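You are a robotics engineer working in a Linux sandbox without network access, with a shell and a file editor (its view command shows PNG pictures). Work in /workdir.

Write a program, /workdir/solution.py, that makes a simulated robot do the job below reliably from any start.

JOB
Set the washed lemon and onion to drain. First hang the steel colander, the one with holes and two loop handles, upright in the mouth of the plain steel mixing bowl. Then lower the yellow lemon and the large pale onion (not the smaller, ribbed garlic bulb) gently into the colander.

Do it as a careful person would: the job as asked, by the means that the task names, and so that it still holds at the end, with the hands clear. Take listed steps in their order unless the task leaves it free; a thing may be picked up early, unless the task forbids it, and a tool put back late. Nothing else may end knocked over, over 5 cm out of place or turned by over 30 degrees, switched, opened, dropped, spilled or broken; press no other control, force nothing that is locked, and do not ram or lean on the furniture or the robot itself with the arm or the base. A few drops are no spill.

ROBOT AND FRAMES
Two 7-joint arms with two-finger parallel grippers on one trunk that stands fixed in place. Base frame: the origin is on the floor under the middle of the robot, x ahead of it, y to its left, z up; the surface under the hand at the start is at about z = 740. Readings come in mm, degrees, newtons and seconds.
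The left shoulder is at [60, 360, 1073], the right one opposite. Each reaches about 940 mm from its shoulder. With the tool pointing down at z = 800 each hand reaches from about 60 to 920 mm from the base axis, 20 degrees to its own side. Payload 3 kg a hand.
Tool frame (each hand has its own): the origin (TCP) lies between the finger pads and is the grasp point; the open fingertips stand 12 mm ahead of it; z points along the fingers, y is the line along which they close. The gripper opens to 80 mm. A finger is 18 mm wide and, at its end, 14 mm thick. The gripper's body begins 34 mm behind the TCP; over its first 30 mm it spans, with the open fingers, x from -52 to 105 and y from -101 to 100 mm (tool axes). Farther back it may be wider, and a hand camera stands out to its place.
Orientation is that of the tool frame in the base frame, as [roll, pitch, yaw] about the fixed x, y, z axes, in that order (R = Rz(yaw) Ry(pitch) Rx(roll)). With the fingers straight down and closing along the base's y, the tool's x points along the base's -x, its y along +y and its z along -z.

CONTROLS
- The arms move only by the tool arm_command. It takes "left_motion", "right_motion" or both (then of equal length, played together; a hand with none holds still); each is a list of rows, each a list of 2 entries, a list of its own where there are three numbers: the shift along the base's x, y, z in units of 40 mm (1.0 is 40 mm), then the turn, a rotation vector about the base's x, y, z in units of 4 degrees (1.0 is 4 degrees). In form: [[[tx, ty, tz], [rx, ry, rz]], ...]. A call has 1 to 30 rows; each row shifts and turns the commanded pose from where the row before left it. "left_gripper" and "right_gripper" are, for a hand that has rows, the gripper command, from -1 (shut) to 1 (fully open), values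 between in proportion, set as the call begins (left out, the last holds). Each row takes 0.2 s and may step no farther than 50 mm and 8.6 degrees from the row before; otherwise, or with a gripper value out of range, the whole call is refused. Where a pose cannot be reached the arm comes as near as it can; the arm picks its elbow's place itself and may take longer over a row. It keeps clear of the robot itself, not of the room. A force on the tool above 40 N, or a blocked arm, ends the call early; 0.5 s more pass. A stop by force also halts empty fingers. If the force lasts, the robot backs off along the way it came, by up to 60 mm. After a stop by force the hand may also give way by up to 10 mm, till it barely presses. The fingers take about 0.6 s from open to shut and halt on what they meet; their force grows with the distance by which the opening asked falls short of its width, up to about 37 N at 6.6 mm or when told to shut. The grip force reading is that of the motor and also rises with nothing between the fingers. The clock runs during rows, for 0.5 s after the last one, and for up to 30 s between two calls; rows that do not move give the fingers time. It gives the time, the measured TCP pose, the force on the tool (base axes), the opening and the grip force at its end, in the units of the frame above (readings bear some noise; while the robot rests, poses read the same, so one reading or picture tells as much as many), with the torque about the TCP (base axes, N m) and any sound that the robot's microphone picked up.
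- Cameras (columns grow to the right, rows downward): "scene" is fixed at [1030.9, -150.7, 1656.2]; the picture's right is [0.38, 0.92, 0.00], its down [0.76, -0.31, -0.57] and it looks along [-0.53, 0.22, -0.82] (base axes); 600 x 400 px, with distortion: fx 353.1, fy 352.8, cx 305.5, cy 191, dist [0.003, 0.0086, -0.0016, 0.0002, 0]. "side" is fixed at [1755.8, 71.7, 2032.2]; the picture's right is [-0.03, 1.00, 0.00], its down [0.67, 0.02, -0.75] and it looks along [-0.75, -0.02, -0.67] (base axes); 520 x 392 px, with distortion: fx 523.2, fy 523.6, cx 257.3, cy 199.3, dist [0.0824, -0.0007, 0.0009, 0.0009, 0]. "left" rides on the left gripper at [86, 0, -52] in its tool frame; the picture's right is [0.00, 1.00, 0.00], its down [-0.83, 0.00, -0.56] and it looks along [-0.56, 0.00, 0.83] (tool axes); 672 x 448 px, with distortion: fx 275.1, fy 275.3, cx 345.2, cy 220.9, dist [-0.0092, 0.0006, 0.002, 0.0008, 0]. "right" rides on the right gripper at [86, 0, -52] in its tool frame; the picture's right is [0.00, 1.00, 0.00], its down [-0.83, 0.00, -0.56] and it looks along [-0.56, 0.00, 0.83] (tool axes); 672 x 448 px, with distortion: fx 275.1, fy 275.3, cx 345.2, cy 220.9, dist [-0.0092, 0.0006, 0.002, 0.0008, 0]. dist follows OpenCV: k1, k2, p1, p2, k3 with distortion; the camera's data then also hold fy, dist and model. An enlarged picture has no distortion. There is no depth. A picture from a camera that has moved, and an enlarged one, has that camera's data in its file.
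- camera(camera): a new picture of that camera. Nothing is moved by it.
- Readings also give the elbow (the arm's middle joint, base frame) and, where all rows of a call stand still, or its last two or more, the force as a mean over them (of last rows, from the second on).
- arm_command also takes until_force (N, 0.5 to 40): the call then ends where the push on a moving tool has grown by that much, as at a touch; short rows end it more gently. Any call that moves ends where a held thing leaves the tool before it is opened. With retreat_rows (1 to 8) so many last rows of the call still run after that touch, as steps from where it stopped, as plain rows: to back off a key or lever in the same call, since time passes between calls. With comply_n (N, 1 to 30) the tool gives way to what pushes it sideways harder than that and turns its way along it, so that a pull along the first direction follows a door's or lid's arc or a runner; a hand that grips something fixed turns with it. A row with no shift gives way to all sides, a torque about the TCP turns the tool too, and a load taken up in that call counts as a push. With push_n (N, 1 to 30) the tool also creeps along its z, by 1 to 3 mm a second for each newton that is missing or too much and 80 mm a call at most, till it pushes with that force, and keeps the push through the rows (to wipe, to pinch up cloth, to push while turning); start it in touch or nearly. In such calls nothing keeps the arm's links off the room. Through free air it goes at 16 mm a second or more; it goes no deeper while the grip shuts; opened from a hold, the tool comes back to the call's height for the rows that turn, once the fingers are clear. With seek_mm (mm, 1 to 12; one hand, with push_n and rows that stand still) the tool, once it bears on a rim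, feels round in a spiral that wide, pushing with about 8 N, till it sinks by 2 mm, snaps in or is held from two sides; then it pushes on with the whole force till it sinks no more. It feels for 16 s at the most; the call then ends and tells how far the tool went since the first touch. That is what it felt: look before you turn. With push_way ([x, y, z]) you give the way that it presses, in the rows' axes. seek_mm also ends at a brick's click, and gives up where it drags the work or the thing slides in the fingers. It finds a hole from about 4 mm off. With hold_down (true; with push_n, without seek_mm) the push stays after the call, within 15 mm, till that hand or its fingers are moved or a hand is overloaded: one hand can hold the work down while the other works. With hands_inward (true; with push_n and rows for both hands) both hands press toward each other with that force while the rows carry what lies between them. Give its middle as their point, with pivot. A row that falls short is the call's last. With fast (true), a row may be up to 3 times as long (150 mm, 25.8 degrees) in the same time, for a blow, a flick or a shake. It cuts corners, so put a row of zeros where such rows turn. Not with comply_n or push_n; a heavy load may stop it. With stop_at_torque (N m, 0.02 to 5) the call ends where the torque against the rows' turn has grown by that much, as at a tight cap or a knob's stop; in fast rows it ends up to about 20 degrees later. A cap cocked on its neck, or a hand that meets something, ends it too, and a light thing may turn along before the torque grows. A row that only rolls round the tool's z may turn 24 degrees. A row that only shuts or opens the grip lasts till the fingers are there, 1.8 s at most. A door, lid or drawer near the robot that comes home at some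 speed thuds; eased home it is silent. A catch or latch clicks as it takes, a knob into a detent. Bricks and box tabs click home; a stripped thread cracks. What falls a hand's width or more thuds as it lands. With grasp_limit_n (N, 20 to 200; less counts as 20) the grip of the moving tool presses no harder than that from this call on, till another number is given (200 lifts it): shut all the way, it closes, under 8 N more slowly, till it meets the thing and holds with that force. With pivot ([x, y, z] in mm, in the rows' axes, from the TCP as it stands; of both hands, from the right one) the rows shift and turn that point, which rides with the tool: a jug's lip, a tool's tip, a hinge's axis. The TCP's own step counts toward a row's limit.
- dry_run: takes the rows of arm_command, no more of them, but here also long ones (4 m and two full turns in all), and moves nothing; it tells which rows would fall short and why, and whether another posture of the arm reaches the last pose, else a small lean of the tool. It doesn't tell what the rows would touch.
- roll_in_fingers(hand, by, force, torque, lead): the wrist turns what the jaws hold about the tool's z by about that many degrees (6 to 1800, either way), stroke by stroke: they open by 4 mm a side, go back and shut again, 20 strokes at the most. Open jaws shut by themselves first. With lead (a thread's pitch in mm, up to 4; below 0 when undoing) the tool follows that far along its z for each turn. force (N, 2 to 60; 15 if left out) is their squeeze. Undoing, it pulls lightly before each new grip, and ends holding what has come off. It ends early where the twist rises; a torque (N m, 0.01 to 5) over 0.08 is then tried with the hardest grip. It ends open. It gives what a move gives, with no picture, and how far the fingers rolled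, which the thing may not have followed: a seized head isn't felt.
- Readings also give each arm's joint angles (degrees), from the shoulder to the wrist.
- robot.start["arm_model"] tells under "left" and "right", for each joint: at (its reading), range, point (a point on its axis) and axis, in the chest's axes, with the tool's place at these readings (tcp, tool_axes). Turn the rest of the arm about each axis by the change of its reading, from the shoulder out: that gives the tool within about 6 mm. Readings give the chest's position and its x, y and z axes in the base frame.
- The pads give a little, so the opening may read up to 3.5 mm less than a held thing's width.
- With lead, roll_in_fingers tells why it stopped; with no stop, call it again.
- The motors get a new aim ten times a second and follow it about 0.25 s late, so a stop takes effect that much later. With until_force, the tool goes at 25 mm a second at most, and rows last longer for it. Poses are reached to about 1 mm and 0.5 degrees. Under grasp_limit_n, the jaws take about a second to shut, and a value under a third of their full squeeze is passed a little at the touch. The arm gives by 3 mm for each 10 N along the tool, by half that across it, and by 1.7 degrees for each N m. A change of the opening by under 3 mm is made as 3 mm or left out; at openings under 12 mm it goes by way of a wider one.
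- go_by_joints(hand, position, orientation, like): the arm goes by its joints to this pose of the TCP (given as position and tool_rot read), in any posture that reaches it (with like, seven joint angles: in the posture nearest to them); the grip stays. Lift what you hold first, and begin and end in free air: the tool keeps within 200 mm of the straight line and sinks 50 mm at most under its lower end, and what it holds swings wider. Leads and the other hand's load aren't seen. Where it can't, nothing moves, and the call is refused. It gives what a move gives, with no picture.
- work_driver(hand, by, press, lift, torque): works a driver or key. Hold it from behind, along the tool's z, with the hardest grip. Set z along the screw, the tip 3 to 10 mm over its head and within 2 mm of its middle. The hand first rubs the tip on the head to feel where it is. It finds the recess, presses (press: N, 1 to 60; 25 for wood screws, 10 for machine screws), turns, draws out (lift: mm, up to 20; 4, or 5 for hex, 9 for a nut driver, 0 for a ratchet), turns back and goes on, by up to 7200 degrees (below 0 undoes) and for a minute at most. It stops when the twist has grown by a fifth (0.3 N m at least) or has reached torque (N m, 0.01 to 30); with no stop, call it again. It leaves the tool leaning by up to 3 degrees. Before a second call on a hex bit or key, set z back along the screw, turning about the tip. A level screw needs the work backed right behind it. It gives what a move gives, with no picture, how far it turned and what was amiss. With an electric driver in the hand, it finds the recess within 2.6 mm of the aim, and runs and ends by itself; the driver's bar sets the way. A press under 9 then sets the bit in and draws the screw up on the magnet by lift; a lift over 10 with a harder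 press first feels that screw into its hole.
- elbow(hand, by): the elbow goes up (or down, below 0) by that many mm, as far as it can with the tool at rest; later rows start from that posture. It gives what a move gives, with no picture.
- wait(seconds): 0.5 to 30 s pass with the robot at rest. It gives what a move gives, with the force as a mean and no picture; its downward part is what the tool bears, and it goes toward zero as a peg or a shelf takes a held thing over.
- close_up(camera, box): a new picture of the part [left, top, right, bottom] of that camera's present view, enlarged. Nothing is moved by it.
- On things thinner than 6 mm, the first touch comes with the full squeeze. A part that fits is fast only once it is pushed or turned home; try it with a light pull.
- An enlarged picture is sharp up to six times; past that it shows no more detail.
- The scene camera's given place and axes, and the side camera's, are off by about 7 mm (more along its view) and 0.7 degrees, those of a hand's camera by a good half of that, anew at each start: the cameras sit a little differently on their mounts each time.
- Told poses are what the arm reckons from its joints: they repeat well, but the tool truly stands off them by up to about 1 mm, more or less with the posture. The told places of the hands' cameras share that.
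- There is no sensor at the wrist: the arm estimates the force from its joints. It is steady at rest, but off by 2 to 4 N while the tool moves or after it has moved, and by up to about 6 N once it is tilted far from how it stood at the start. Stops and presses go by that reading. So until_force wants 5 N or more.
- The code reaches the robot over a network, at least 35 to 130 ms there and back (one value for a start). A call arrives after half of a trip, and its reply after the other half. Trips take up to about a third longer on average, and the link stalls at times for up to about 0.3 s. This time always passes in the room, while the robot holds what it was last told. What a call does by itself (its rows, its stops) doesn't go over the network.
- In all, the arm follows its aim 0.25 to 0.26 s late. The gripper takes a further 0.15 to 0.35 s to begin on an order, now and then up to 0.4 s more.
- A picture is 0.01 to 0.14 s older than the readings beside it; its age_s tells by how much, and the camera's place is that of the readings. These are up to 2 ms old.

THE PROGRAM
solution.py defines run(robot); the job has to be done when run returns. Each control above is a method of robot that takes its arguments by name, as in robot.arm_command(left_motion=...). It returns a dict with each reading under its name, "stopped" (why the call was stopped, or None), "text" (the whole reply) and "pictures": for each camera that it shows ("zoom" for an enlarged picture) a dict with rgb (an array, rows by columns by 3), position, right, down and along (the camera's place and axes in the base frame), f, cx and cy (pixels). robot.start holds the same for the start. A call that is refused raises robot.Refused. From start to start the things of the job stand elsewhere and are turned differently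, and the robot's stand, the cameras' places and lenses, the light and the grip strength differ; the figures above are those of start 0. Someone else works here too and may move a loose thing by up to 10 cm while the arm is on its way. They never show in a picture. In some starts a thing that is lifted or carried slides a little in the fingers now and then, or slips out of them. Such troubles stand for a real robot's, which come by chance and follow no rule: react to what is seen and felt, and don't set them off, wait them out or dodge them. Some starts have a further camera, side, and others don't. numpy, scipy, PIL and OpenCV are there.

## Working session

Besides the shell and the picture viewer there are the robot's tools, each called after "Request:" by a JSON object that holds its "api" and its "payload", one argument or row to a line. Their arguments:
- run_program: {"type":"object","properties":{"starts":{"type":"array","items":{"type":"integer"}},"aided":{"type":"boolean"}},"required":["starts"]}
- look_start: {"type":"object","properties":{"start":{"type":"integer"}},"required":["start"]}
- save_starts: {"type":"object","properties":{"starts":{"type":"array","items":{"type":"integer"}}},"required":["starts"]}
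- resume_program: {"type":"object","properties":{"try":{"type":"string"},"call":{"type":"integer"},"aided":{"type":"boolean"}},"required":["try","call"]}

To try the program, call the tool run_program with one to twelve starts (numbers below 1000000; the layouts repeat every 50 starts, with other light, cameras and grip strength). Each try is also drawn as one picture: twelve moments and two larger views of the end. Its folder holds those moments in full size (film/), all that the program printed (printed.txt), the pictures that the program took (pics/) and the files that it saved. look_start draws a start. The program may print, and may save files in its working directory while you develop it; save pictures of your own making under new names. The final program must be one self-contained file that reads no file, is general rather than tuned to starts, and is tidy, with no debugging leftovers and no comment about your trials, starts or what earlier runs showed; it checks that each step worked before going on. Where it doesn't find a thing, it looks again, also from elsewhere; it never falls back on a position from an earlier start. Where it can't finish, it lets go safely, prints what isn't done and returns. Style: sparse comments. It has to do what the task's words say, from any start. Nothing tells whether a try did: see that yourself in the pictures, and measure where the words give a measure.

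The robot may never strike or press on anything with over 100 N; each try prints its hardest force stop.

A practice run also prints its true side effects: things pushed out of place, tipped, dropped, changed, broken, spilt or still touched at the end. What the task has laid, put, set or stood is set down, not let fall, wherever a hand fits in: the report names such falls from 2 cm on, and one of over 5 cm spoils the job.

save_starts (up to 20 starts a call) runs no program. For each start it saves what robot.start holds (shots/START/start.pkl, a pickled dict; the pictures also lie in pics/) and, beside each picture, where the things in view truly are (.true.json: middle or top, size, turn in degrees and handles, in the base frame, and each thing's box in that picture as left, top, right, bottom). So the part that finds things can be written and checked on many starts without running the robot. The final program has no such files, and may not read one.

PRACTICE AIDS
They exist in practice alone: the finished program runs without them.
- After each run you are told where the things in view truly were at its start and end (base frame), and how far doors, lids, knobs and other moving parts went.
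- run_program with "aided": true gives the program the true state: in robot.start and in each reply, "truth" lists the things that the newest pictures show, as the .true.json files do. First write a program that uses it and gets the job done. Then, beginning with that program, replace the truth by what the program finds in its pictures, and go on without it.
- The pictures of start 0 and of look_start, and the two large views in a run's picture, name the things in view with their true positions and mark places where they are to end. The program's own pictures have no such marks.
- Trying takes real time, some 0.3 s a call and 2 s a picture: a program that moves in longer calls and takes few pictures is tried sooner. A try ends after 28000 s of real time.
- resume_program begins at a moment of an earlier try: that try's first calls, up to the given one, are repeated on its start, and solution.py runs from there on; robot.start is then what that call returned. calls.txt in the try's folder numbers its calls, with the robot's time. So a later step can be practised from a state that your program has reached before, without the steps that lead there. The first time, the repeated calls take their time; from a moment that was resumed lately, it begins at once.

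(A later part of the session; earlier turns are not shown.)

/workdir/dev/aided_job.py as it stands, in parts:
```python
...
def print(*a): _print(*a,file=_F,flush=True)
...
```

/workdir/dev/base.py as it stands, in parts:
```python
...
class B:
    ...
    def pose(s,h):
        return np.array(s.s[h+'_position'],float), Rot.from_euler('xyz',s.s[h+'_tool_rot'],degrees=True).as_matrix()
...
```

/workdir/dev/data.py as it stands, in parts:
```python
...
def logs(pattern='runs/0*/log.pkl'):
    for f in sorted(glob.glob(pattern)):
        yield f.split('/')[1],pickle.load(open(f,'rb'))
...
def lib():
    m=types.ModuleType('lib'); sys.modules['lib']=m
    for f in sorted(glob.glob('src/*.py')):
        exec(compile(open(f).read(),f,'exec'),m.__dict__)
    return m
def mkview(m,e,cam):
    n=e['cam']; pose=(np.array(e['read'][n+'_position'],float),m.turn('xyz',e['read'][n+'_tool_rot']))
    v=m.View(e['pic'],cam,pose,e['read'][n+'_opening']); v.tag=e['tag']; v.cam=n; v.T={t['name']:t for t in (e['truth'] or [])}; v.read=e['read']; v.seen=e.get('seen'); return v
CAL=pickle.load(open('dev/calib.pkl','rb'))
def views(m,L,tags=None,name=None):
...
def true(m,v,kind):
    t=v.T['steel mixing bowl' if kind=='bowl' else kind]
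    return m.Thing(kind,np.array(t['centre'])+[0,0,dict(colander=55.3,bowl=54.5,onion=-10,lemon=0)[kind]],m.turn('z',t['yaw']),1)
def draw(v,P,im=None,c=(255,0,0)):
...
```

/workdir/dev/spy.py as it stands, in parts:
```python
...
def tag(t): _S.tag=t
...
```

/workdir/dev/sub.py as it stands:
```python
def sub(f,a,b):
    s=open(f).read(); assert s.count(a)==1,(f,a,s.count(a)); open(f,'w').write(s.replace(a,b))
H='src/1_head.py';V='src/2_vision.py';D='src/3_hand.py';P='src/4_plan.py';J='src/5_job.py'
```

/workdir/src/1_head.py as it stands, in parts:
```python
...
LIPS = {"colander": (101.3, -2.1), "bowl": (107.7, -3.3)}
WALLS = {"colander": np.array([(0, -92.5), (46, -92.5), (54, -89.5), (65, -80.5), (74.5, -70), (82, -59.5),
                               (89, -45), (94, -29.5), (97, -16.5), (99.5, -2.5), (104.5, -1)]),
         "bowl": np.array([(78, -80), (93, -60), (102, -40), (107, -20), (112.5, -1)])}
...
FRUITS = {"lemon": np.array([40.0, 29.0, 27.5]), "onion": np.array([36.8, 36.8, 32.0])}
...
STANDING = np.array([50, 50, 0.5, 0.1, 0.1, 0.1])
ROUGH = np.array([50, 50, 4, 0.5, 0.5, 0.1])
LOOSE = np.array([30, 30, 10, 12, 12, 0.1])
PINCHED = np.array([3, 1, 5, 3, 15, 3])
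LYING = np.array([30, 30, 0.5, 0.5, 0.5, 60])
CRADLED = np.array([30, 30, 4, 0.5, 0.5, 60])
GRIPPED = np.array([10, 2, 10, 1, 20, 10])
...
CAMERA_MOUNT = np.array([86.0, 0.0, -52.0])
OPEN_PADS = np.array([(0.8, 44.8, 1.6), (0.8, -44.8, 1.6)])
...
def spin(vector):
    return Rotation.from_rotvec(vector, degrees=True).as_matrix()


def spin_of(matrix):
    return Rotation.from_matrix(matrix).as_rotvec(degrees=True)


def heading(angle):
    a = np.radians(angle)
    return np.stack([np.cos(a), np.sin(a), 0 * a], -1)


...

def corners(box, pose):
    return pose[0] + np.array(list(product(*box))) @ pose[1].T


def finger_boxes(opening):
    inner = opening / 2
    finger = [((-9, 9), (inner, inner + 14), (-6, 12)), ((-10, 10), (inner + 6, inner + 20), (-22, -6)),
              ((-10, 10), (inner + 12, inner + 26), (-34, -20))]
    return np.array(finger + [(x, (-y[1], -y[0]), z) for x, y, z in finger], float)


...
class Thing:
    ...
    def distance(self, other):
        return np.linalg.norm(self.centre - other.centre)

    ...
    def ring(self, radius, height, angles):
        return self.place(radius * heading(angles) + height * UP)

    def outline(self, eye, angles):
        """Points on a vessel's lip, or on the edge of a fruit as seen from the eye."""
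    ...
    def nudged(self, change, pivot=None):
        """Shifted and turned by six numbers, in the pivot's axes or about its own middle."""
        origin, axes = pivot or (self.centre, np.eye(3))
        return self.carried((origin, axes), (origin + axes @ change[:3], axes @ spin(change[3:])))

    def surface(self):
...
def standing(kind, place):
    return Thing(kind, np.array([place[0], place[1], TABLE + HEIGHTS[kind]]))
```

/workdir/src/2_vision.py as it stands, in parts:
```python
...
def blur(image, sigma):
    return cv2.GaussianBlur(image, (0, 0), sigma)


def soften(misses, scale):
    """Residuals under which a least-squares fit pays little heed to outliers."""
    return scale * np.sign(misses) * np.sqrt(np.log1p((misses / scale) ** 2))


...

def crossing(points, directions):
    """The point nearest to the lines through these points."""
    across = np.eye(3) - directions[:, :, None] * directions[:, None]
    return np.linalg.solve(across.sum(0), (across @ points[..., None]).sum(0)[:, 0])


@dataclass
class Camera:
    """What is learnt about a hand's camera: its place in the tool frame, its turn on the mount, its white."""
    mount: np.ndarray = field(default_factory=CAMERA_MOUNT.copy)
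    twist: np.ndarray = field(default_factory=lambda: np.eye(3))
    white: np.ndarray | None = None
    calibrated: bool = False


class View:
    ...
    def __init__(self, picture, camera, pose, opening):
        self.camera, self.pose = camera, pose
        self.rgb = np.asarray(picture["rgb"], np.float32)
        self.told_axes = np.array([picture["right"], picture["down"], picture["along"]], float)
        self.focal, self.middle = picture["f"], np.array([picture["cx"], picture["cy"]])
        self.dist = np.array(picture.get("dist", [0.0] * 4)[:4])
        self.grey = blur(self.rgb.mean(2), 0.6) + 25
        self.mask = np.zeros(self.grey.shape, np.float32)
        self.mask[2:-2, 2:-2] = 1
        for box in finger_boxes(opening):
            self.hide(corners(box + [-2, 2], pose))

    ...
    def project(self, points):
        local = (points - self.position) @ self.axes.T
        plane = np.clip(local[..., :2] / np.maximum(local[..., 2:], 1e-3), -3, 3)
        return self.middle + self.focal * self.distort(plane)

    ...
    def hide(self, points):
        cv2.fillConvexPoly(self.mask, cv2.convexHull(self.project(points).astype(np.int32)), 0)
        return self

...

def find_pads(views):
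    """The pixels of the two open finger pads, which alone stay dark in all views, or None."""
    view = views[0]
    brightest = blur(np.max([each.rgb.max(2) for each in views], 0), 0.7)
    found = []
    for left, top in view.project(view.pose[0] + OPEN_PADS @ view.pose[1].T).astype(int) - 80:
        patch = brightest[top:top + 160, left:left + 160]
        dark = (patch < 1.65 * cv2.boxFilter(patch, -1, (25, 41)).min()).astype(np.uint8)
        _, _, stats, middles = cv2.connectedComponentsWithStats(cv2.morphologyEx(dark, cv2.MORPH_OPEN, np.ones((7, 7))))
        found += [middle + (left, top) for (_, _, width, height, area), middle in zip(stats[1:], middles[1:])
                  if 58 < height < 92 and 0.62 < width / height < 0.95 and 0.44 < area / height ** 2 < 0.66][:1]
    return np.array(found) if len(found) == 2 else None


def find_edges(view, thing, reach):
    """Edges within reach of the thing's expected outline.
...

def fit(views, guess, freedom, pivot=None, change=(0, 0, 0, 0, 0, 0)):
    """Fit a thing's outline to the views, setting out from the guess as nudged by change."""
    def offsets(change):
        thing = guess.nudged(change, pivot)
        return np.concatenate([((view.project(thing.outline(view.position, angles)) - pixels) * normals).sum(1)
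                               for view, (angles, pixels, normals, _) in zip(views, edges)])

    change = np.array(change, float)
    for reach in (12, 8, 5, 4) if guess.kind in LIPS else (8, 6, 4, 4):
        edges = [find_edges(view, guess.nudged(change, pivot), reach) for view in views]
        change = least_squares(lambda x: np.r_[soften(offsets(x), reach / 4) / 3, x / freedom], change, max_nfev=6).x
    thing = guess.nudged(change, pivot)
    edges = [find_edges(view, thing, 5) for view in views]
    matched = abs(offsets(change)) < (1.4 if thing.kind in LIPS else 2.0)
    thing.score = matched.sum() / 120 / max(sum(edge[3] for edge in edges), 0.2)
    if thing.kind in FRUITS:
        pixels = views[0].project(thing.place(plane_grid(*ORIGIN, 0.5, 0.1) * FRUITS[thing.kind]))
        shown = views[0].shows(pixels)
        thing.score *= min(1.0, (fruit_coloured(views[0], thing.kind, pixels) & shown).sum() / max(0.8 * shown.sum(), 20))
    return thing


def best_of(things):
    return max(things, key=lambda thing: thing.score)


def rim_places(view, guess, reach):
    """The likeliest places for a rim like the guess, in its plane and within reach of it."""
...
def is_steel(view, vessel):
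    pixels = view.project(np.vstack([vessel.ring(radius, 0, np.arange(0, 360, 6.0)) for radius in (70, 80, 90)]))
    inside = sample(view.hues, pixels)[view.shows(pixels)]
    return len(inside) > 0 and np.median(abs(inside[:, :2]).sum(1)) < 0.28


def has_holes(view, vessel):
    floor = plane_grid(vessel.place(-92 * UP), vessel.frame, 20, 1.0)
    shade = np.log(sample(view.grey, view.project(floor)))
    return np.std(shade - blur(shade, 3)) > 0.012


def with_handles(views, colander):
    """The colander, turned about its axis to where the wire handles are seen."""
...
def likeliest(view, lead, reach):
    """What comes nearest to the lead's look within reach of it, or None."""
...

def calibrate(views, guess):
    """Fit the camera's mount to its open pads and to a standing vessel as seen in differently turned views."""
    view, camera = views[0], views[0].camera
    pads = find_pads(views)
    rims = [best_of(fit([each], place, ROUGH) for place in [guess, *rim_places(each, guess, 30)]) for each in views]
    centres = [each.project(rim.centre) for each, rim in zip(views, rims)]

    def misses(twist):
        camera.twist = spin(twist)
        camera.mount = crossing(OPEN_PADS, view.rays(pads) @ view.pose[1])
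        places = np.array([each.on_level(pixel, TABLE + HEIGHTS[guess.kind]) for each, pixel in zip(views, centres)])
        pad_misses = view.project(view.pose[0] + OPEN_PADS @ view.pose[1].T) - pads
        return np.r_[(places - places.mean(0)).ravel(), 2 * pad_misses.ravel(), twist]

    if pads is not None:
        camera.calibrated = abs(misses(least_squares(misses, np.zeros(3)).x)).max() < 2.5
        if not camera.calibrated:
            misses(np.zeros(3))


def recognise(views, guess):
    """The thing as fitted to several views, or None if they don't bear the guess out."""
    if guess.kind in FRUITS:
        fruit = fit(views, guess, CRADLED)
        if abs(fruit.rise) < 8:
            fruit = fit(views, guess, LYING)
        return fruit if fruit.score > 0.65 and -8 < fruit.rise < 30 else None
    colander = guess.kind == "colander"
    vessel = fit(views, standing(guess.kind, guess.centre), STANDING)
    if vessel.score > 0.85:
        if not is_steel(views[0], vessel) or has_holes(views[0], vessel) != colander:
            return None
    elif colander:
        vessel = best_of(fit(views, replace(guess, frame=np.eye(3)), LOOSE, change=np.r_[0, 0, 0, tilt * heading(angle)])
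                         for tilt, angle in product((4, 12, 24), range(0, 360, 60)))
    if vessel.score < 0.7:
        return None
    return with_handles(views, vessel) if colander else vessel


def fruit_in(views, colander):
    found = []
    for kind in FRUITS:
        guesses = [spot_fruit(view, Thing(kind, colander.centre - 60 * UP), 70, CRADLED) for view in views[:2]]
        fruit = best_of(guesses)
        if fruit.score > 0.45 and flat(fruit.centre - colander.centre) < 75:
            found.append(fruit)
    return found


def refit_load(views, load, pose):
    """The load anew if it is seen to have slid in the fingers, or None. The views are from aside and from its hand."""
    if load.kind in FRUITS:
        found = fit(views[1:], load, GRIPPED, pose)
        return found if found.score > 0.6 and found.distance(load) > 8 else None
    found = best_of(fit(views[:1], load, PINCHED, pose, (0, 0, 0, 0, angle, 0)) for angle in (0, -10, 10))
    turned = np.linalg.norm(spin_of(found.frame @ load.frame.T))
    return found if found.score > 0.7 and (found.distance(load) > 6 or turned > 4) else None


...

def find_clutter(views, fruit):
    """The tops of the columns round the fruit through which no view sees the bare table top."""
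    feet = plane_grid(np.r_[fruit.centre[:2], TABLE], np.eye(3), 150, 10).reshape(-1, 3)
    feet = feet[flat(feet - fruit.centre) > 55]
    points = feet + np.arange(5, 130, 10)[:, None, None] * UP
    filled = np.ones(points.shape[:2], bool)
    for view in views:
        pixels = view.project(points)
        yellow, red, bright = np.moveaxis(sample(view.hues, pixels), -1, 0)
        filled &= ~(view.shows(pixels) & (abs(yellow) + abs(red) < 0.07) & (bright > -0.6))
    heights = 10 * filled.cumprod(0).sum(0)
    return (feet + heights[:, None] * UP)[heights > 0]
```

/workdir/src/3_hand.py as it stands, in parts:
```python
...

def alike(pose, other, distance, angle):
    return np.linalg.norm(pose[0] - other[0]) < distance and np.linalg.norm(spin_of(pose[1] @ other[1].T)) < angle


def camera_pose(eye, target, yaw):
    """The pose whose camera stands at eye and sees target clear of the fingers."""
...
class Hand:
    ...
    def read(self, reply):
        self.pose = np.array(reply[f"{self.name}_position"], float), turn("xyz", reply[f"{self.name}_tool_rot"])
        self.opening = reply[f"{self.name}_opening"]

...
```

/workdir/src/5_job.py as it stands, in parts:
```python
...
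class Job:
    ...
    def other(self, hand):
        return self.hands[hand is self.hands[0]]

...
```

View /workdir/view/a.png

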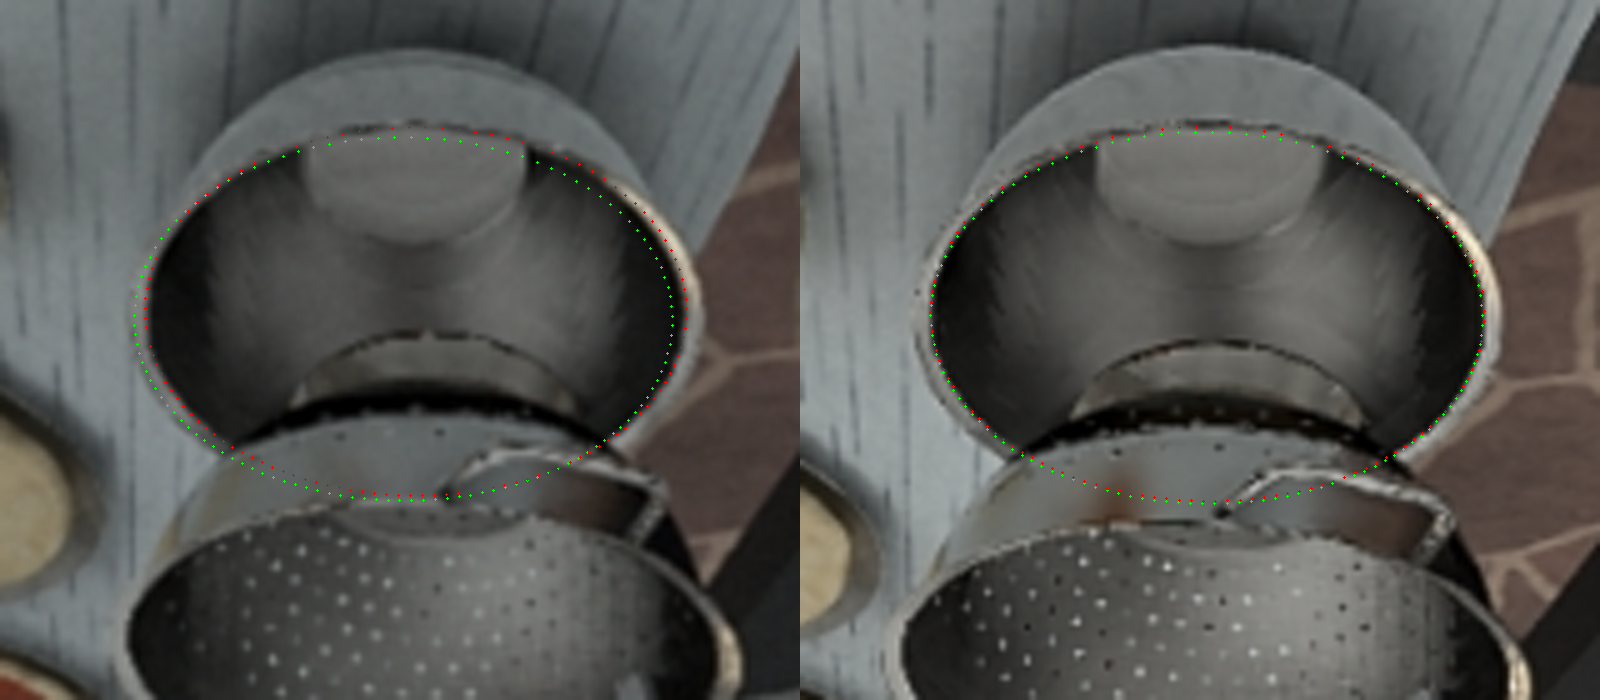

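```bash
cd /workdir && python3 - <<'EOF'
import sys; sys.path.insert(0,'dev')
from sub import *
sub(V,'''    """What is learnt about a hand's camera: its place in the tool frame, its turn on the mount, its white."""
''','''    """What is learnt about a hand's camera.

    That is its place in the tool frame, its turn on the mount, the hues in which it sees the table top,
    and the brightest that each pixel has been while the fingers were open.
    """
''')
sub(V,'''    white: np.ndarray | None = None
''','''    white: np.ndarray | None = None
    brightest: np.ndarray | float = 0.0
''')
sub(V,'''        for box in finger_boxes(opening):
''','''        if opening > 79:
            camera.brightest = np.maximum(camera.brightest, self.rgb.max(2))
        for box in finger_boxes(opening):
''')
sub(V,'''def find_pads(views):
    """The pixels of the two open finger pads, which alone stay dark in all views, or None."""
    view = views[0]
    brightest = blur(np.max([each.rgb.max(2) for each in views], 0), 0.7)
''','''def find_pads(view):
    """The pixels of the two open finger pads, which alone stay dark in all views, or None."""
    brightest = blur(view.camera.brightest, 0.7)
''')
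s=open(V).read()
a=s.index('def fit(views'); b=s.index('    if thing.kind in FRUITS:\n        pixels = views[0]')
s=s[:a]+'''def edge_misses(views, edges, thing):
    return np.concatenate([((view.project(thing.outline(view.position, angles)) - pixels) * normals).sum(1)
                           for view, (angles, pixels, normals, _) in zip(views, edges)])


def fit(views, guess, freedom, pivot=None, change=(0, 0, 0, 0, 0, 0)):
    """Fit a thing's outline to the views, setting out from the guess as nudged by change."""
    def misses(change):
        return np.r_[soften(edge_misses(views, edges, guess.nudged(change, pivot)), reach / 4) / 3, change / freedom]

    change = np.array(change, float)
    for reach in (12, 8, 5, 4) if guess.kind in LIPS else (8, 6, 4, 4):
        edges = [find_edges(view, guess.nudged(change, pivot), reach) for view in views]
        change = least_squares(misses, change, max_nfev=6).x
    thing = guess.nudged(change, pivot)
    edges = [find_edges(view, thing, 5) for view in views]
    matched = abs(edge_misses(views, edges, thing)) < (1.4 if thing.kind in LIPS else 2.0)
    thing.score = matched.sum() / 120 / max(sum(edge[3] for edge in edges), 0.2)
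'''+s[b:]
a=s.index('def calibrate('); b=s.index('def fruit_in(')
s=s[:a]+'''def calibrate(views, guess):
    """Fit the camera's mount to its open pads and to a standing vessel as seen in differently turned views."""
    view, camera = views[0], views[0].camera
    rims = [best_of(fit([each], place, ROUGH) for place in [guess, *rim_places(each, guess, 30)]) for each in views]
    edges = [find_edges(each, rim, 4) for each, rim in zip(views, rims)]
    pads = find_pads(view)

    def misses(values):
        camera.twist, camera.mount = spin(values[:3]), CAMERA_MOUNT + values[3:6]
        rim_misses = edge_misses(views, edges, standing(guess.kind, guess.centre[:2] + values[6:]))
        pad_misses = [] if pads is None else view.project(view.pose[0] + OPEN_PADS @ view.pose[1].T) - pads
        return np.r_[soften(rim_misses, 2) / 4, 2 * np.ravel(pad_misses), values[:3] / 0.5, values[3:6] / 4]

    if min(rim.score for rim in rims) > 0.8:
        camera.calibrated = (misses(least_squares(misses, np.zeros(8)).x) ** 2).sum() < 100
        if not camera.calibrated:
            misses(np.zeros(8))


def recognise(views, guess, in_bowl):
    """The thing as fitted to several views, or None if they don't bear the guess out."""
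    if guess.kind in FRUITS:
        fruit = fit(views, guess, CRADLED)
        if abs(fruit.rise) < 8:
            fruit = fit(views, guess, LYING)
        return fruit if fruit.score > 0.65 and -8 < fruit.rise < 30 else None
    colander = guess.kind == "colander"
    vessel = fit(views, standing(guess.kind, guess.centre), STANDING)
    if colander and vessel.score < 0.85:
        vessel = best_of([vessel] + [fit(views, guess, LOOSE, change=np.r_[0, 0, 0, tilt * heading(angle)])
                                     for tilt, angle in product((4, 12, 24), range(0, 360, 60))])
    # Fruit in the colander tints its steel.
    steel = in_bowl or is_steel(views[0], vessel)
    if vessel.score < 0.7 or vessel.rise < -6 or not steel or has_holes(views[0], vessel) != colander:
        return None
    return with_handles(views, vessel) if colander else vessel


'''+s[b:]
a=s.index('def refit_load('); b=s.index('def find_clutter(')
s=s[:a]+'''def slid(view, load, pose):
    """The load anew if it is seen to have slid in the fingers, or None."""
    if load.kind in FRUITS:
        found = fit([view], load, GRIPPED, pose)
        return found if found.score > 0.6 and found.distance(load) > 8 else None
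    found = best_of(fit([view], load, PINCHED, pose, (0, 0, 0, 0, angle, 0)) for angle in (0, -10, 10))
    return found if found.score > 0.7 and not alike((found.centre, found.frame), (load.centre, load.frame), 12, 5) else None


'''+s[b:]
a=s.index('def crossing('); b=s.index('@dataclass\nclass Camera')
s=s[:a]+s[b:]
open(V,'w').write(s)
al='''def alike(pose, other, distance, angle):
    return np.linalg.norm(pose[0] - other[0]) < distance and np.linalg.norm(spin_of(pose[1] @ other[1].T)) < angle


'''
sub(D,al,''); sub(H,'def corners(',al+'def corners(')
sub(H,'PINCHED = np.array([3, 1, 5, 3, 15, 3])','PINCHED = np.array([5, 5, 5, 3, 15, 0.2])')
EOF
cat > dev/t_own.py <<'EOF'
import sys; sys.path.insert(0,'dev')
from data import *
m=lib()
def prep(L):
    T={}
    for e in L:
        T.update({t['name']:t for t in e['truth'] or []}); e['truth']=list(T.values())
def setup(L):
    prep(L); C={}; A=[None]*len(L)
    for cam,kind in(('right','bowl'),('left','colander')):
        c=C[cam]=m.Camera(); V=[]
        for i,e in enumerate(L):
            if e['cam']!=cam or e['tag']=='start': continue
            v=A[i]=mkview(m,e,c)
            if e['tag']=='survey': v.hues
            if e['tag']=='ex_'+kind and len(V)<3:
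                V.append(v)
                if len(V)==3:
                    m.calibrate(V,m.likeliest(V[0],true(m,V[0],kind),130)); c.info=f"{c.calibrated} pads {m.find_pads(v) is not None} {m.spin_of(c.twist)} {c.mount-m.CAMERA_MOUNT}"
    return C,A
if __name__=='__main__':
  rng=np.random.default_rng(0)
  for name,L in logs(sys.argv[1]):
    C,A=setup(L); print(name,[c.info for c in C.values()])
    nest=None; last=None
    for i,v in enumerate(A):
        if v is None: continue
        if v.tag=='ex_colander' and A[i-1].tag=='ex_colander' and true(m,v,'colander').rise>5: nest=m.recognise([A[i-1],v],m.replace(true(m,v,'colander'),frame=np.eye(3)),True)
        if not v.tag.startswith('rev') or v.read[v.cam+'_opening']>79 or v.pose[0][2]>1050: continue
        k=v.tag[4:]; key=(k,v.pose[0][2]>930+30*(k=='colander'))
        if key==last: continue
        last=key
        load=true(m,v,k); ves=true(m,v,'bowl') if k=='colander' else nest
        v.hide(load.surface())
        f=m.fit([v],ves,m.STANDING); sh=m.find_edges(v,f,5)[3]
        bad=[]
        for d in(5,8,12,20,30,50,80):
            for a in range(0,360,45):
                g=m.fit([v],m.replace(ves,centre=ves.centre+d*m.heading(a)),m.STANDING)
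                if g.score>0.7 and g.distance(f)>3: bad.append(f"{d}:{g.distance(f):.0f}/{g.score:.2f}")
        print('   ',k,v.pose[0][2],f"share{sh:.2f} s{f.score:.2f}",(f.centre-ves.centre)[:2],bad)
EOF
python3 dev/t_own.py 'runs/012*/log.pkl'
```

```text
012_start0 ['True pads True [-0.  -0.2  0.1] [ 1.6  0.8 -1.3]', 'True pads True [ 0.1 -0.6  0.1] [ 3.6 -4.9  0.5]']
    colander 996.1 share0.36 s1.00 [-1.5  0.6] []
    colander 912.4 share0.23 s0.68 [-1.9  5.4] ['20:6/0.82', '30:8/0.75']
    lemon 941.4 share0.53 s1.00 [-0.8 -0.6] []
    lemon 855.0 share0.23 s0.93 [-0.4 -1. ] []
    onion 940.5 share0.38 s1.00 [0.3 0.4] []
    onion 867.5 share0.21 s0.36 [ 2.1 20.8] ['5:12/0.71', '5:12/0.71', '5:12/0.71', '5:21/0.96', '5:21/0.96', '5:20/0.96', '5:20/0.96', '8:12/0.71', '8:12/0.71', '8:20/0.96', '8:21/0.96', '8:21/0.96', '8:20/0.96', '8:12/0.71', '12:12/0.71', '12:20/0.96', '12:20/0.96', '12:21/0.96', '12:12/0.71', '20:12/0.71', '20:12/0.71', '20:21/0.96', '20:12/0.71', '30:12/0.71', '30:11/0.71', '30:21/0.96', '30:12/0.71', '50:21/0.96']
    onion 941.3 share0.35 s1.00 [ 0.1 -0.5] []
    onion 868.6 share0.21 s1.00 [0.2 0.5] ['5:15/0.75', '8:15/0.75', '8:16/0.75', '8:15/0.75', '12:16/0.75', '12:16/0.75', '12:16/0.75', '20:15/0.75', '20:16/0.75', '30:15/0.75', '30:15/0.75', '30:16/0.75', '50:15/0.75']
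012_start1 ['True pads True [ 0.  -0.4 -0.3] [-0.5  1.2 -0.3]', 'True pads True [ 0.3 -0.3 -0.5] [-6.9 -2.7  5.6]']
    colander 997.1 share0.28 s0.74 [-4.2  5.2] ['8:6/0.94', '8:6/0.94', '12:6/0.94', '12:6/0.94', '12:6/0.94', '20:6/0.94', '20:6/0.94', '20:6/0.94', '30:6/0.94', '30:6/0.94', '30:6/0.94', '50:6/0.94']
    colander 913.7 share0.19 s0.62 [-2.6  6.8] ['8:7/0.96', '8:8/0.92', '8:8/0.96', '8:7/0.96', '12:7/0.96', '12:8/0.96', '12:8/0.92', '12:7/0.96', '12:7/0.96', '20:7/0.96', '20:8/0.96', '20:7/0.96', '30:7/0.96', '30:7/0.96']
    lemon 940.1 share0.65 s1.00 [ 0.5 -0.2] []
    lemon 853.9 share0.26 s1.00 [ 0.4 -0.1] ['5:10/0.83', '8:10/0.80', '8:10/0.86', '12:10/0.86', '12:10/0.86', '20:10/0.86']
    lemon 940.0 share0.57 s1.00 [ 0.2 -0.3] []
    lemon 853.2 share0.20 s1.00 [ 0.1 -0.1] ['5:10/0.92', '5:10/0.92', '8:10/0.92', '8:10/0.92', '12:10/0.92', '12:10/0.92', '12:10/0.92', '20:10/0.92', '20:10/0.92']
    onion 939.8 share0.57 s1.00 [-0.4  0.1] []
    onion 867.8 share0.34 s0.88 [-0.4  0.1] []
012_start10 ['True pads True [-0.3  0.1  0.1] [ 2.3  1.4 -1.3]', 'True pads True [ 0.2 -0.5  0. ] [ 6.1  3.6 -3.5]']
    colander 995.6 share0.38 s1.00 [-1.5  0.6] []
    colander 912.0 share0.23 s0.61 [-1.5  5.9] ['12:6/0.90', '12:4/0.79', '12:5/0.86', '12:5/0.86', '20:5/0.83', '20:5/0.79', '20:5/0.79', '20:6/0.90', '30:5/0.83']
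    lemon 940.7 share0.57 s1.00 [1.8 0.2] []
    lemon 855.3 share0.24 s1.00 [ 1.4 -0.3] ['8:10/0.82', '8:11/0.79', '12:10/0.86', '12:10/0.82', '20:10/0.75']
    onion 941.8 share0.52 s1.00 [ 0.5 -0.2] []
    onion 873.0 share0.33 s1.00 [ 0.7 -0.4] []
012_start3 ['True pads True [ 0.   0.  -0.1] [-4.2 -0.7  2.1]', 'True pads True [ 0.1 -0.3  0.1] [ 1.5  0.8 -4.4]']
012_start4 ['True pads True [-0.1 -0.4  0.1] [1.1 2.5 1.5]', 'True pads True [-0.1  0.3  0.4] [-2.5 -3.3  9.7]']
    colander 995.1 share0.32 s1.00 [-1.   0.1] ['20:8/0.70', '30:5/0.70']
    colander 911.3 share0.23 s0.67 [-2.1  5.4] ['5:7/0.96', '5:7/0.93', '5:7/0.96', '8:7/0.96', '8:7/0.93', '12:7/0.93', '12:7/0.93', '12:7/0.93', '20:5/0.86', '20:7/0.93', '20:7/0.93', '20:7/0.93', '30:7/0.93']
    colander 994.8 share0.30 s1.00 [-1.1  0.1] ['20:8/0.73']
    colander 911.3 share0.22 s0.69 [-2.1  5.6] ['5:7/0.92', '5:7/0.92', '5:7/0.92', '5:7/0.92', '8:7/0.92', '8:7/0.96', '8:7/0.92', '12:7/0.92', '12:7/0.92', '12:7/0.92', '12:6/0.92', '20:7/0.96', '20:7/0.92', '20:7/0.92', '20:6/0.92', '30:7/0.92']
    lemon 940.1 share0.60 s1.00 [ 0.7 -0.3] []
    lemon 853.2 share0.28 s1.00 [-0.4 -1.3] []
    onion 940.1 share0.53 s1.00 [-0.4  0.2] []
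    onion 866.5 share0.27 s1.00 [-0.2 -0. ] []
012_start5 ['True pads True [-0.1 -0.2  0.1] [-6.9  4.   5.1]', 'True pads True [ 0.2 -0.2 -0. ] [-5.  -0.6  2.7]']
    colander 995.3 share0.29 s1.00 [-0.3  0.7] []
    colander 911.4 share0.20 s0.67 [-0.7  7.2] ['12:6/0.79', '12:6/0.96', '12:7/0.96', '20:7/0.96', '20:8/0.92', '20:8/0.96', '20:7/0.96', '30:7/0.96']
    lemon 940.3 share0.50 s1.00 [-1.2 -0.2] []
    lemon 853.6 share0.19 s0.96 [-1.7 -1.1] ['5:11/0.79', '8:11/0.79', '8:11/0.79', '12:11/0.75', '12:11/0.83', '20:11/0.79', '20:11/0.83', '30:11/0.79']
    onion 939.1 share0.59 s0.96 [-0.2  1. ] []
    onion 865.6 share0.24 s1.00 [-0.3  0. ] ['8:11/0.77', '8:10/0.79', '12:10/0.77', '12:10/0.77', '20:10/0.77', '20:10/0.76']
012_start6 ['True pads True [ 0.4 -0.  -0.1] [-1.2 -0.1  4.4]', 'True pads True [ 0.4 -0.2  0.3] [-1.9  0.7  3.9]']
    colander 995.0 share0.30 s1.00 [-0.7  0.3] ['5:6/0.71', '8:6/0.71', '12:6/0.71', '12:7/0.71', '20:6/0.71', '30:6/0.71']
    colander 911.5 share0.22 s0.92 [-6.9  1.1] ['12:6/0.85', '20:6/0.88', '20:6/0.85']
    lemon 940.3 share0.55 s1.00 [-0.  -0.4] []
    lemon 852.3 share0.23 s1.00 [ 0.3 -0.3] ['8:10/0.78', '8:10/0.78', '12:10/0.81', '12:10/0.78', '20:10/0.81']
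    onion 941.4 share0.38 s1.00 [-0.2  0.1] []
    onion 865.6 share0.30 s0.22 [-36.4  -6.7] ['20:26/0.71']
012_start7 ['True pads True [ 0.  -1.1 -0. ] [ 2.9 -0.3 -9.7]', 'True pads True [ 0.2 -0.1 -0. ] [-2.4 -2.5  3.6]']
    colander 995.2 share0.29 s1.00 [-0.2  0.8] ['5:6/0.71', '12:6/0.77', '20:6/0.77', '30:6/0.77']
    colander 911.7 share0.23 s0.89 [-5.5  1.6] []
    colander 995.8 share0.33 s1.00 [0.2 0.8] ['20:6/0.70']
    colander 912.4 share0.23 s0.86 [-5.9  1.3] ['30:7/0.70', '50:7/0.73']
    colander 996.5 share0.32 s1.00 [-0.4  0.5] ['8:6/0.72', '12:5/0.72', '12:6/0.72', '20:6/0.72', '20:5/0.72', '20:6/0.72', '30:6/0.75']
    colander 913.2 share0.23 s0.89 [-6.1  1.3] ['50:8/0.70']
    colander 995.9 share0.29 s0.71 [-6.9 -2.9] ['5:7/1.00', '5:7/1.00', '5:6/0.77', '5:5/0.77', '5:5/0.77', '5:7/1.00', '5:7/1.00', '8:7/1.00', '8:7/1.00', '8:6/0.74', '8:5/0.77', '8:5/0.77', '8:7/1.00', '8:7/1.00', '12:7/1.00', '12:7/1.00', '12:6/0.74', '12:5/0.80', '12:5/0.77', '12:7/1.00', '20:7/1.00', '20:5/0.80', '20:5/0.74', '30:7/1.00', '50:7/1.00']
    colander 909.9 share0.22 s0.92 [-5.8  1.4] ['8:6/0.73', '12:6/0.70', '20:6/0.70', '30:6/0.70']
    colander 994.3 share0.33 s1.00 [-0.1  0.8] ['5:5/0.74', '8:5/0.74', '8:5/0.74', '8:6/0.74', '12:6/0.74', '12:5/0.71', '12:6/0.71', '20:5/0.74', '20:6/0.74', '30:6/0.74']
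    colander 909.1 share0.22 s0.92 [-5.8  1.6] []
    lemon 938.6 share0.61 s1.00 [-1.6  0.4] []
    lemon 852.7 share0.30 s0.86 [-1.8  0.9] []
    onion 939.7 share0.57 s1.00 [-1.   1.3] []
    onion 865.8 share0.38 s0.89 [-0.9  1.7] []
012_start8 ['True pads True [ 0.1  0.2 -0.4] [-7.2 -0.7  3.8]', 'True pads True [ 0.3  0.2 -0.1] [ 5.4 -0.2 -6.2]']
    colander 997.7 share0.33 s0.79 [-1.4  5.5] ['5:5/0.95', '8:5/0.93', '8:5/0.93', '8:5/0.95', '12:5/0.95', '12:5/0.95', '12:5/0.93', '20:5/0.95', '20:5/0.95']
    colander 911.1 share0.23 s0.63 [0.9 5.8] ['20:5/0.75']
    lemon 940.4 share0.52 s1.00 [0.2 0.1] []
    lemon 852.3 share0.19 s0.96 [-1.1 -0.5] []
    onion 940.3 share0.51 s1.00 [-0.  -0.1] []
    onion 860.3 share0.20 s1.00 [ 0.2 -0.3] ['5:10/0.88', '5:10/0.88', '8:10/0.92', '8:10/0.88', '8:10/0.88', '12:10/0.88', '12:10/0.88', '12:10/0.88', '20:10/0.88', '20:10/0.88', '20:10/0.88']
012_start9 ['True pads True [ 0.3 -0.3 -0. ] [ 1.5 -3.   0.3]', 'True pads True [ 0.5 -0.2 -0.1] [-0.6 -2.   0.7]']
    colander 995.4 share0.31 s0.97 [-1.   0.7] ['5:6/0.72']
    colander 911.7 share0.22 s1.00 [-7.   0.4] ['12:6/0.96', '30:4/0.77', '50:6/0.96']
    lemon 940.2 share0.43 s0.58 [-7.4 -8.9] ['12:9/1.00', '20:9/1.00', '20:9/1.00']
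    lemon 854.7 share0.23 s1.00 [-7.2 -0.5] ['20:9/1.00', '20:9/1.00', '30:9/1.00']
    lemon 938.7 share0.51 s1.00 [-14.3  -3.4] []
    lemon 852.4 share0.22 s0.88 [-6.  -5.1] ['12:10/1.00', '20:10/1.00', '50:10/1.00']
    onion 940.7 share0.53 s1.00 [0.1 0.2] []
    onion 865.7 share0.28 s1.00 [ 0.8 -0.3] []
```

```bash
cd /workdir && cat > dev/t_gap.py <<'EOF'
import sys; sys.path.insert(0,'dev')
from t_own import *
for name,L in logs(sys.argv[1]):
    C,A=setup(L); nest=None
    for i,v in enumerate(A):
        if v is None: continue
        if v.tag=='ex_colander' and A[i-1].tag=='ex_colander' and true(m,v,'colander').rise>5: nest=m.recognise([A[i-1],v],m.replace(true(m,v,'colander'),frame=np.eye(3)),True)
        if v.tag=='release' and v.read[v.cam+'_opening']>40:
            w=v.read[v.cam+'_opening']; k='lemon' if w<62 else 'onion'
            wall=np.vstack([nest.ring(r,h,np.arange(0,360,1.0)) for r,h in np.stack([np.interp(np.arange(0,10.01,.1),range(11),c) for c in m.WALLS['colander'].T],1)])
            def gap(boxes,P):
                loc=((P-v.pose[0])@v.pose[1])[:,None]; b=np.maximum(boxes[...,0]-loc,loc-boxes[...,1])
                return (np.linalg.norm(np.maximum(b,0),axis=2)+np.minimum(b.max(2),0)).min(0)
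            F=m.finger_boxes(min(80,w+10)); lem=true(m,v,'lemon').surface()
            nxt=[u for u in A[i+1:] if u.tag=='ex_colander'][0]
            print(name,k,'fingers-wall',gap(F,wall),'body',gap(np.array(m.HAND_BOXES,float),wall),'lemon',gap(F,lem).min().round(1) if k=='onion' else '','fall',v.T[k]['centre'][2]-nxt.T[k]['centre'][2])
EOF
python3 dev/t_gap.py 'runs/01[12]*/log.pkl'
```

```text
011_start2 lemon fingers-wall [ 8.6 23.1 34.1  1.5  8.9 12.3] body [ 0.7  3.8 30.9 40.4  0.2] lemon  fall 7.0
011_start2 onion fingers-wall [ 4.6 10.2 12.3 14.8 29.8 35. ] body [ 8.9  2.2 37.  44.1  0.9] lemon 3.0 fall 5.0
012_start0 lemon fingers-wall [10.9 25.5 36.5  2.8  9.7 12.4] body [ 3.1  3.8 27.7 33.1  2.4] lemon  fall 6.0
012_start0 onion fingers-wall [26.4 33.3 34.4  6.9 10.9 11.3] body [ 1.9  2.2 31.5 30.8  4.1] lemon 5.4 fall 7.0
012_start1 lemon fingers-wall [ 9.8 24.5 35.7  2.8 10.1 13.1] body [ 1.7  3.4 30.2 37.   1.5] lemon  fall 8.0
012_start1 onion fingers-wall [27.  34.1 35.3  4.4  7.9  8. ] body [ 1.   3.5 26.8 53.3  5.9] lemon 18.6 fall 10.0
012_start10 lemon fingers-wall [11.4 26.2 37.4  3.8 10.8 13.7] body [ 4.1  3.  33.2 40.6  2.9] lemon  fall 8.0
012_start10 onion fingers-wall [25.  33.1 34.8  4.6  9.7 11.4] body [ 3.1  4.1 35.6 47.7 34.6] lemon 22.7 fall 14.0
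012_start4 lemon fingers-wall [ 9.6 24.3 35.4  2.8 10.3 13.6] body [ 0.5  3.2 32.3 41.2  2.7] lemon  fall 5.0
012_start4 onion fingers-wall [ 3.   8.4 10.3 18.5 32.9 35.9] body [ 1.9  5.3 33.2 42.7 20. ] lemon 4.3 fall 10.0
012_start5 lemon fingers-wall [10.6 25.2 36.3  3.7 11.  14.1] body [ 1.5  3.4 30.7 38.1  3.8] lemon  fall 5.0
012_start5 onion fingers-wall [ 5.1  9.7 10.6 21.7 33.1 35.1] body [ 3.5  3.  31.5 49.5  3.4] lemon 2.6 fall 5.0
012_start6 lemon fingers-wall [ 9.8 24.2 35.3  2.7 10.2 13.5] body [ 1.4  3.4 31.2 39.4  2.2] lemon  fall 5.0
012_start6 onion fingers-wall [ 4.2  7.8  8.  25.7 34.5 35.9] body [ 1.4  3.8 25.9 25.2  6.2] lemon 11.5 fall 5.0
012_start7 lemon fingers-wall [ 9.4 24.4 35.6  2.7 10.1 13.3] body [-0.2  3.8 31.2 41.   0.7] lemon  fall 5.0
012_start7 onion fingers-wall [ 3.6  7.8  8.4 24.6 32.4 33.9] body [ 3.7  2.2 29.4 53.4  7.1] lemon 11.4 fall 6.0
012_start8 lemon fingers-wall [10.4 25.1 36.1  3.  10.2 13.3] body [ 2.5  3.9 30.7 38.4  2. ] lemon  fall 3.0
012_start8 onion fingers-wall [ 1.1  7.1  9.1 12.6 27.7 35.8] body [ 0.6  4.8 30.9 38.2  8.4] lemon 5.7 fall 4.0
012_start9 lemon fingers-wall [ 8.9 23.5 32.1 15.6 23.9 27.5] body [ 0.1 -8.8 36.  41.1  1.2] lemon  fall 6.0
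012_start9 onion fingers-wall [ 1.9  7.5  9.7 16.2 30.9 37.1] body [ 4.4  5.1 32.1 40.2 18.2] lemon 15.6 fall 5.0
```

```bash
cd /workdir; grep -v "holes" runs/012_start9/dev.txt | cut -c1-170 | sed -n 14,75p; cat src/5_job.py | sed -n 1,60p | grep -n "recognise\|calibrate"
```

```text
  45.5     fit colander [518.4 250.5 851. ] s0.98 tilt0.0 yaw90 | err [-1.6  0.5 -0.3] yaw-0 T0
  50.3     fit colander [518.7 250.9 850.9] s0.83 tilt0.0 yaw90 | err [-1.3  0.9 -0.4] yaw-0 T0
  52.9     fit colander [518.4 252.4 851. ] s0.65 tilt0.0 yaw90 | err [-1.6  2.4 -0.3] yaw-0 T0
  52.9   -> [ 0.  98.2  9.1]
  55.1 take True 2.8 call 35
  58.1 plans 27 0.0s [394.6 -87.8 866.5] yaw-90 lean[-0.  -9.5] 0
  64.0 review left [395.5 -87.5 995.6] 2.8 pic 13 load colander [ 493.9  -87.3 1003.2] s1.00 tilt2.3 yaw90 | err [ 1.9 -0.3  1.9] yaw0 T2
  68.5     fit colander [ 493.8  -88.6 1001.9] s0.82 tilt2.6 yaw90 | err [ 2.8 -0.6  0.6] yaw-0 T2
  68.5     fit colander [ 493.9  -88.5 1001.9] s0.82 tilt2.7 yaw90 | err [ 2.9 -0.5  0.6] yaw-0 T2
  68.5     fit colander [ 493.9  -88.5 1001.8] s0.82 tilt2.7 yaw90 | err [ 2.9 -0.5  0.5] yaw-0 T2
  68.5     fit bowl [492.6 -87.6 850. ] s0.89 tilt0.0 yaw-0 | err [-0.4  0.4  0.5] yaw16 T0
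  68.5   -> True
  72.9 review left [395.  -88.5 911.7] 2.8 pic 15 load colander [493.4 -88.3 919.3] s1.00 tilt2.3 yaw90 | err [ 2.4 -0.3  2. ] yaw0 T2
  72.9     fit colander [493.7 -87.4 917.6] s0.92 tilt2.8 yaw91 | err [2.7 0.6 0.3] yaw1 T2
  72.9     fit colander [493.7 -87.4 917.5] s0.91 tilt2.9 yaw91 | err [2.7 0.6 0.2] yaw1 T2
  72.9     fit colander [493.7 -87.6 917.7] s0.92 tilt2.8 yaw90 | err [2.7 0.4 0.4] yaw0 T2
  72.9     fit bowl [486.4 -88.3 850. ] s0.45 tilt0.0 yaw-0 | err [-6.6 -0.3  0.5] yaw16 T0
  72.9     fit bowl [492.4 -90.1 849.9] s0.81 tilt0.0 yaw0 | err [-0.6 -2.1  0.4] yaw16 T0
  72.9     fit bowl [486.4 -88.4 850. ] s0.44 tilt0.0 yaw-0 | err [-6.6 -0.4  0.5] yaw16 T0
  72.9     fit bowl [492.6 -90.2 849.9] s0.81 tilt0.0 yaw0 | err [-0.4 -2.2  0.4] yaw16 T0
  72.9     fit bowl [466.9 -78.6 850.1] s0.15 tilt0.0 yaw-0 | err [-26.1   9.4   0.6] yaw16 T0
  72.9   -> True
  78.6 release left [394.5 -88.  865.8] 2.8 [492.9 -87.8 873.4] call 47
  78.6   truth col[491.0, -88.0, 816.0]t2 bow[493.0, -88.0, 795.0]t0 lem[873.0, -84.0, 768.0]t0 oni[723.0, -152.0, 779.0]t0
  82.5 examine right colander [492.9 -87.8 873.4] pic 18
  95.2   -> colander [497.7 -88.2 863.7] s1.00 tilt4.5 yaw90 | err [ 3.7 -0.2  0.4] yaw-0 T5 0.8s
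  95.2 check ['lemon', 'onion']
  95.2 examine right lemon [871.5 -86.3 768.2] pic 20
 102.6   -> lemon [876.1 -84.8 768.4] s0.93 tilt0.1 yaw-28 | err [ 3.1 -0.8  0.4] yaw2 T0 0.3s
 102.6 plans 73 0.2s [874.  -84.1 771.2] yaw153 lean[-11.4 -37. ] 74
 102.6 approach right lemon [874.  -84.1 771.2] yaw153 lean[-11.4 -37. ] pic 22
 111.7     fit lemon [876.  -85.3 768.4] s0.95 tilt0.1 yaw-30 | err [ 3.  -1.3  0.4] yaw-0 T0
 115.2     fit lemon [876.7 -85.5 768.3] s1.00 tilt0.1 yaw-31 | err [ 3.7 -1.5  0.3] yaw-1 T0
 118.6     fit lemon [876.7 -83.8 768.2] s0.88 tilt0.1 yaw-38 | err [3.7 0.2 0.2] yaw-8 T0
 118.6   -> [0.  0.  3.6]
 121.4 take True 53.1 call 72
 124.4 plans 10 0.2s [518.  -62.6 808.9] yaw154 lean[ 13.4 -12.9] 3
 130.9 review right [518.2 -62.2 940.6] 53.1 pic 25 load lemon [519.  -61.4 937.2] s0.93 tilt33.6 yaw-18 | err [ 2.  -1.4  0.2] yaw2 T34
 135.4     fit lemon [517.2 -58.6 932.8] s1.00 tilt29.5 yaw-22 | err [ 0.2  1.4 -4.2] yaw-1 T34
 135.4     fit colander [489.4 -97.8 863.7] s0.36 tilt4.5 yaw90 | err [10.4 -5.8  0.4] yaw3 T5
 135.4     fit colander [483.4 -90.6 864.6] s0.83 tilt4.5 yaw90 | err [4.4 1.4 1.3] yaw3 T5
 135.4     fit colander [480.3 -71.  865. ] s0.30 tilt4.5 yaw90 | err [ 1.3 21.   1.7] yaw3 T5
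 135.4     fit colander [494.9 -30.9 864.5] s0.09 tilt4.5 yaw90 | err [15.9 61.1  1.2] yaw3 T5
 135.4     fit colander [ 376.2 -190.3  872.6] s0.31 tilt4.5 yaw90 | err [-102.8  -98.3    9.3] yaw3 T5
 135.4   -> False
 137.6 plans 10 0.2s [511.1 -74.  810.8] yaw144 lean[  8.8 -13.9] 3
 139.3 review right [511.8 -73.4 940.4] 53.1 pic 27 load lemon [512.7 -72.9 937. ] s0.93 tilt32.4 yaw-29 | err [ 1.7 -1.9 -0. ] yaw3 T33
 140.2     fit lemon [511.3 -69.9 932.3] s1.00 tilt29.2 yaw-32 | err [ 0.3  1.1 -4.7] yaw-0 T33
 140.2     fit colander [483.2 -90.9 864.3] s0.80 tilt4.5 yaw90 | err [4.2 1.1 1. ] yaw3 T5
 140.2   -> True
 144.5 review right [511.2 -72.9 854.7] 53.1 pic 29 load lemon [512.1 -72.4 851.3] s0.93 tilt32.4 yaw-29 | err [ 2.1 -1.4 -0.7] yaw3 T33
 144.5     fit lemon [510.3 -68.6 846.2] s1.00 tilt27.6 yaw-33 | err [ 0.3  2.4 -5.8] yaw-1 T33
 144.5     fit colander [484.9 -86.  864.7] s0.68 tilt4.5 yaw90 | err [5.9 6.  1.4] yaw3 T5
 144.5     fit colander [484.9 -86.  864.8] s0.68 tilt4.5 yaw90 | err [5.9 6.  1.5] yaw3 T5
 144.5     fit colander [480.2 -69.5 865. ] s0.50 tilt4.5 yaw90 | err [ 1.2 22.5  1.7] yaw3 T5
 144.5     fit colander [485.3 -57.8 864.7] s0.27 tilt4.5 yaw90 | err [ 6.3 34.2  1.4] yaw3 T5
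 144.5     fit colander [ 337.7 -126.6  874.6] s0.20 tilt4.5 yaw90 | err [-141.3  -34.6   11.3] yaw3 T5
 144.5   -> False
 146.6 plans 10 0.2s [515.2 -92.7 808.9] yaw92 lean[ -8.6 -15.5] 3
 151.2 review right [516.4 -92.2 938.8] 53.1 pic 31 load lemon [517.3 -92.7 935.4] s0.93 tilt29.3 yaw-81 | err [-0.7 -2.7 -0.6] yaw3 T30
 152.1     fit lemon [518.6 -89.9 930.3] s1.00 tilt26.3 yaw-85 | err [ 0.6  0.1 -5.7] yaw-1 T30
 152.1     fit colander [483.1 -91.2 864.3] s0.71 tilt4.5 yaw90 | err [4.1 0.8 1. ] yaw3 T5
55:        if not hand.camera.calibrated and guess.kind in LIPS:
57:            calibrate(views, guess)
58:        thing = recognise(views, guess)
```

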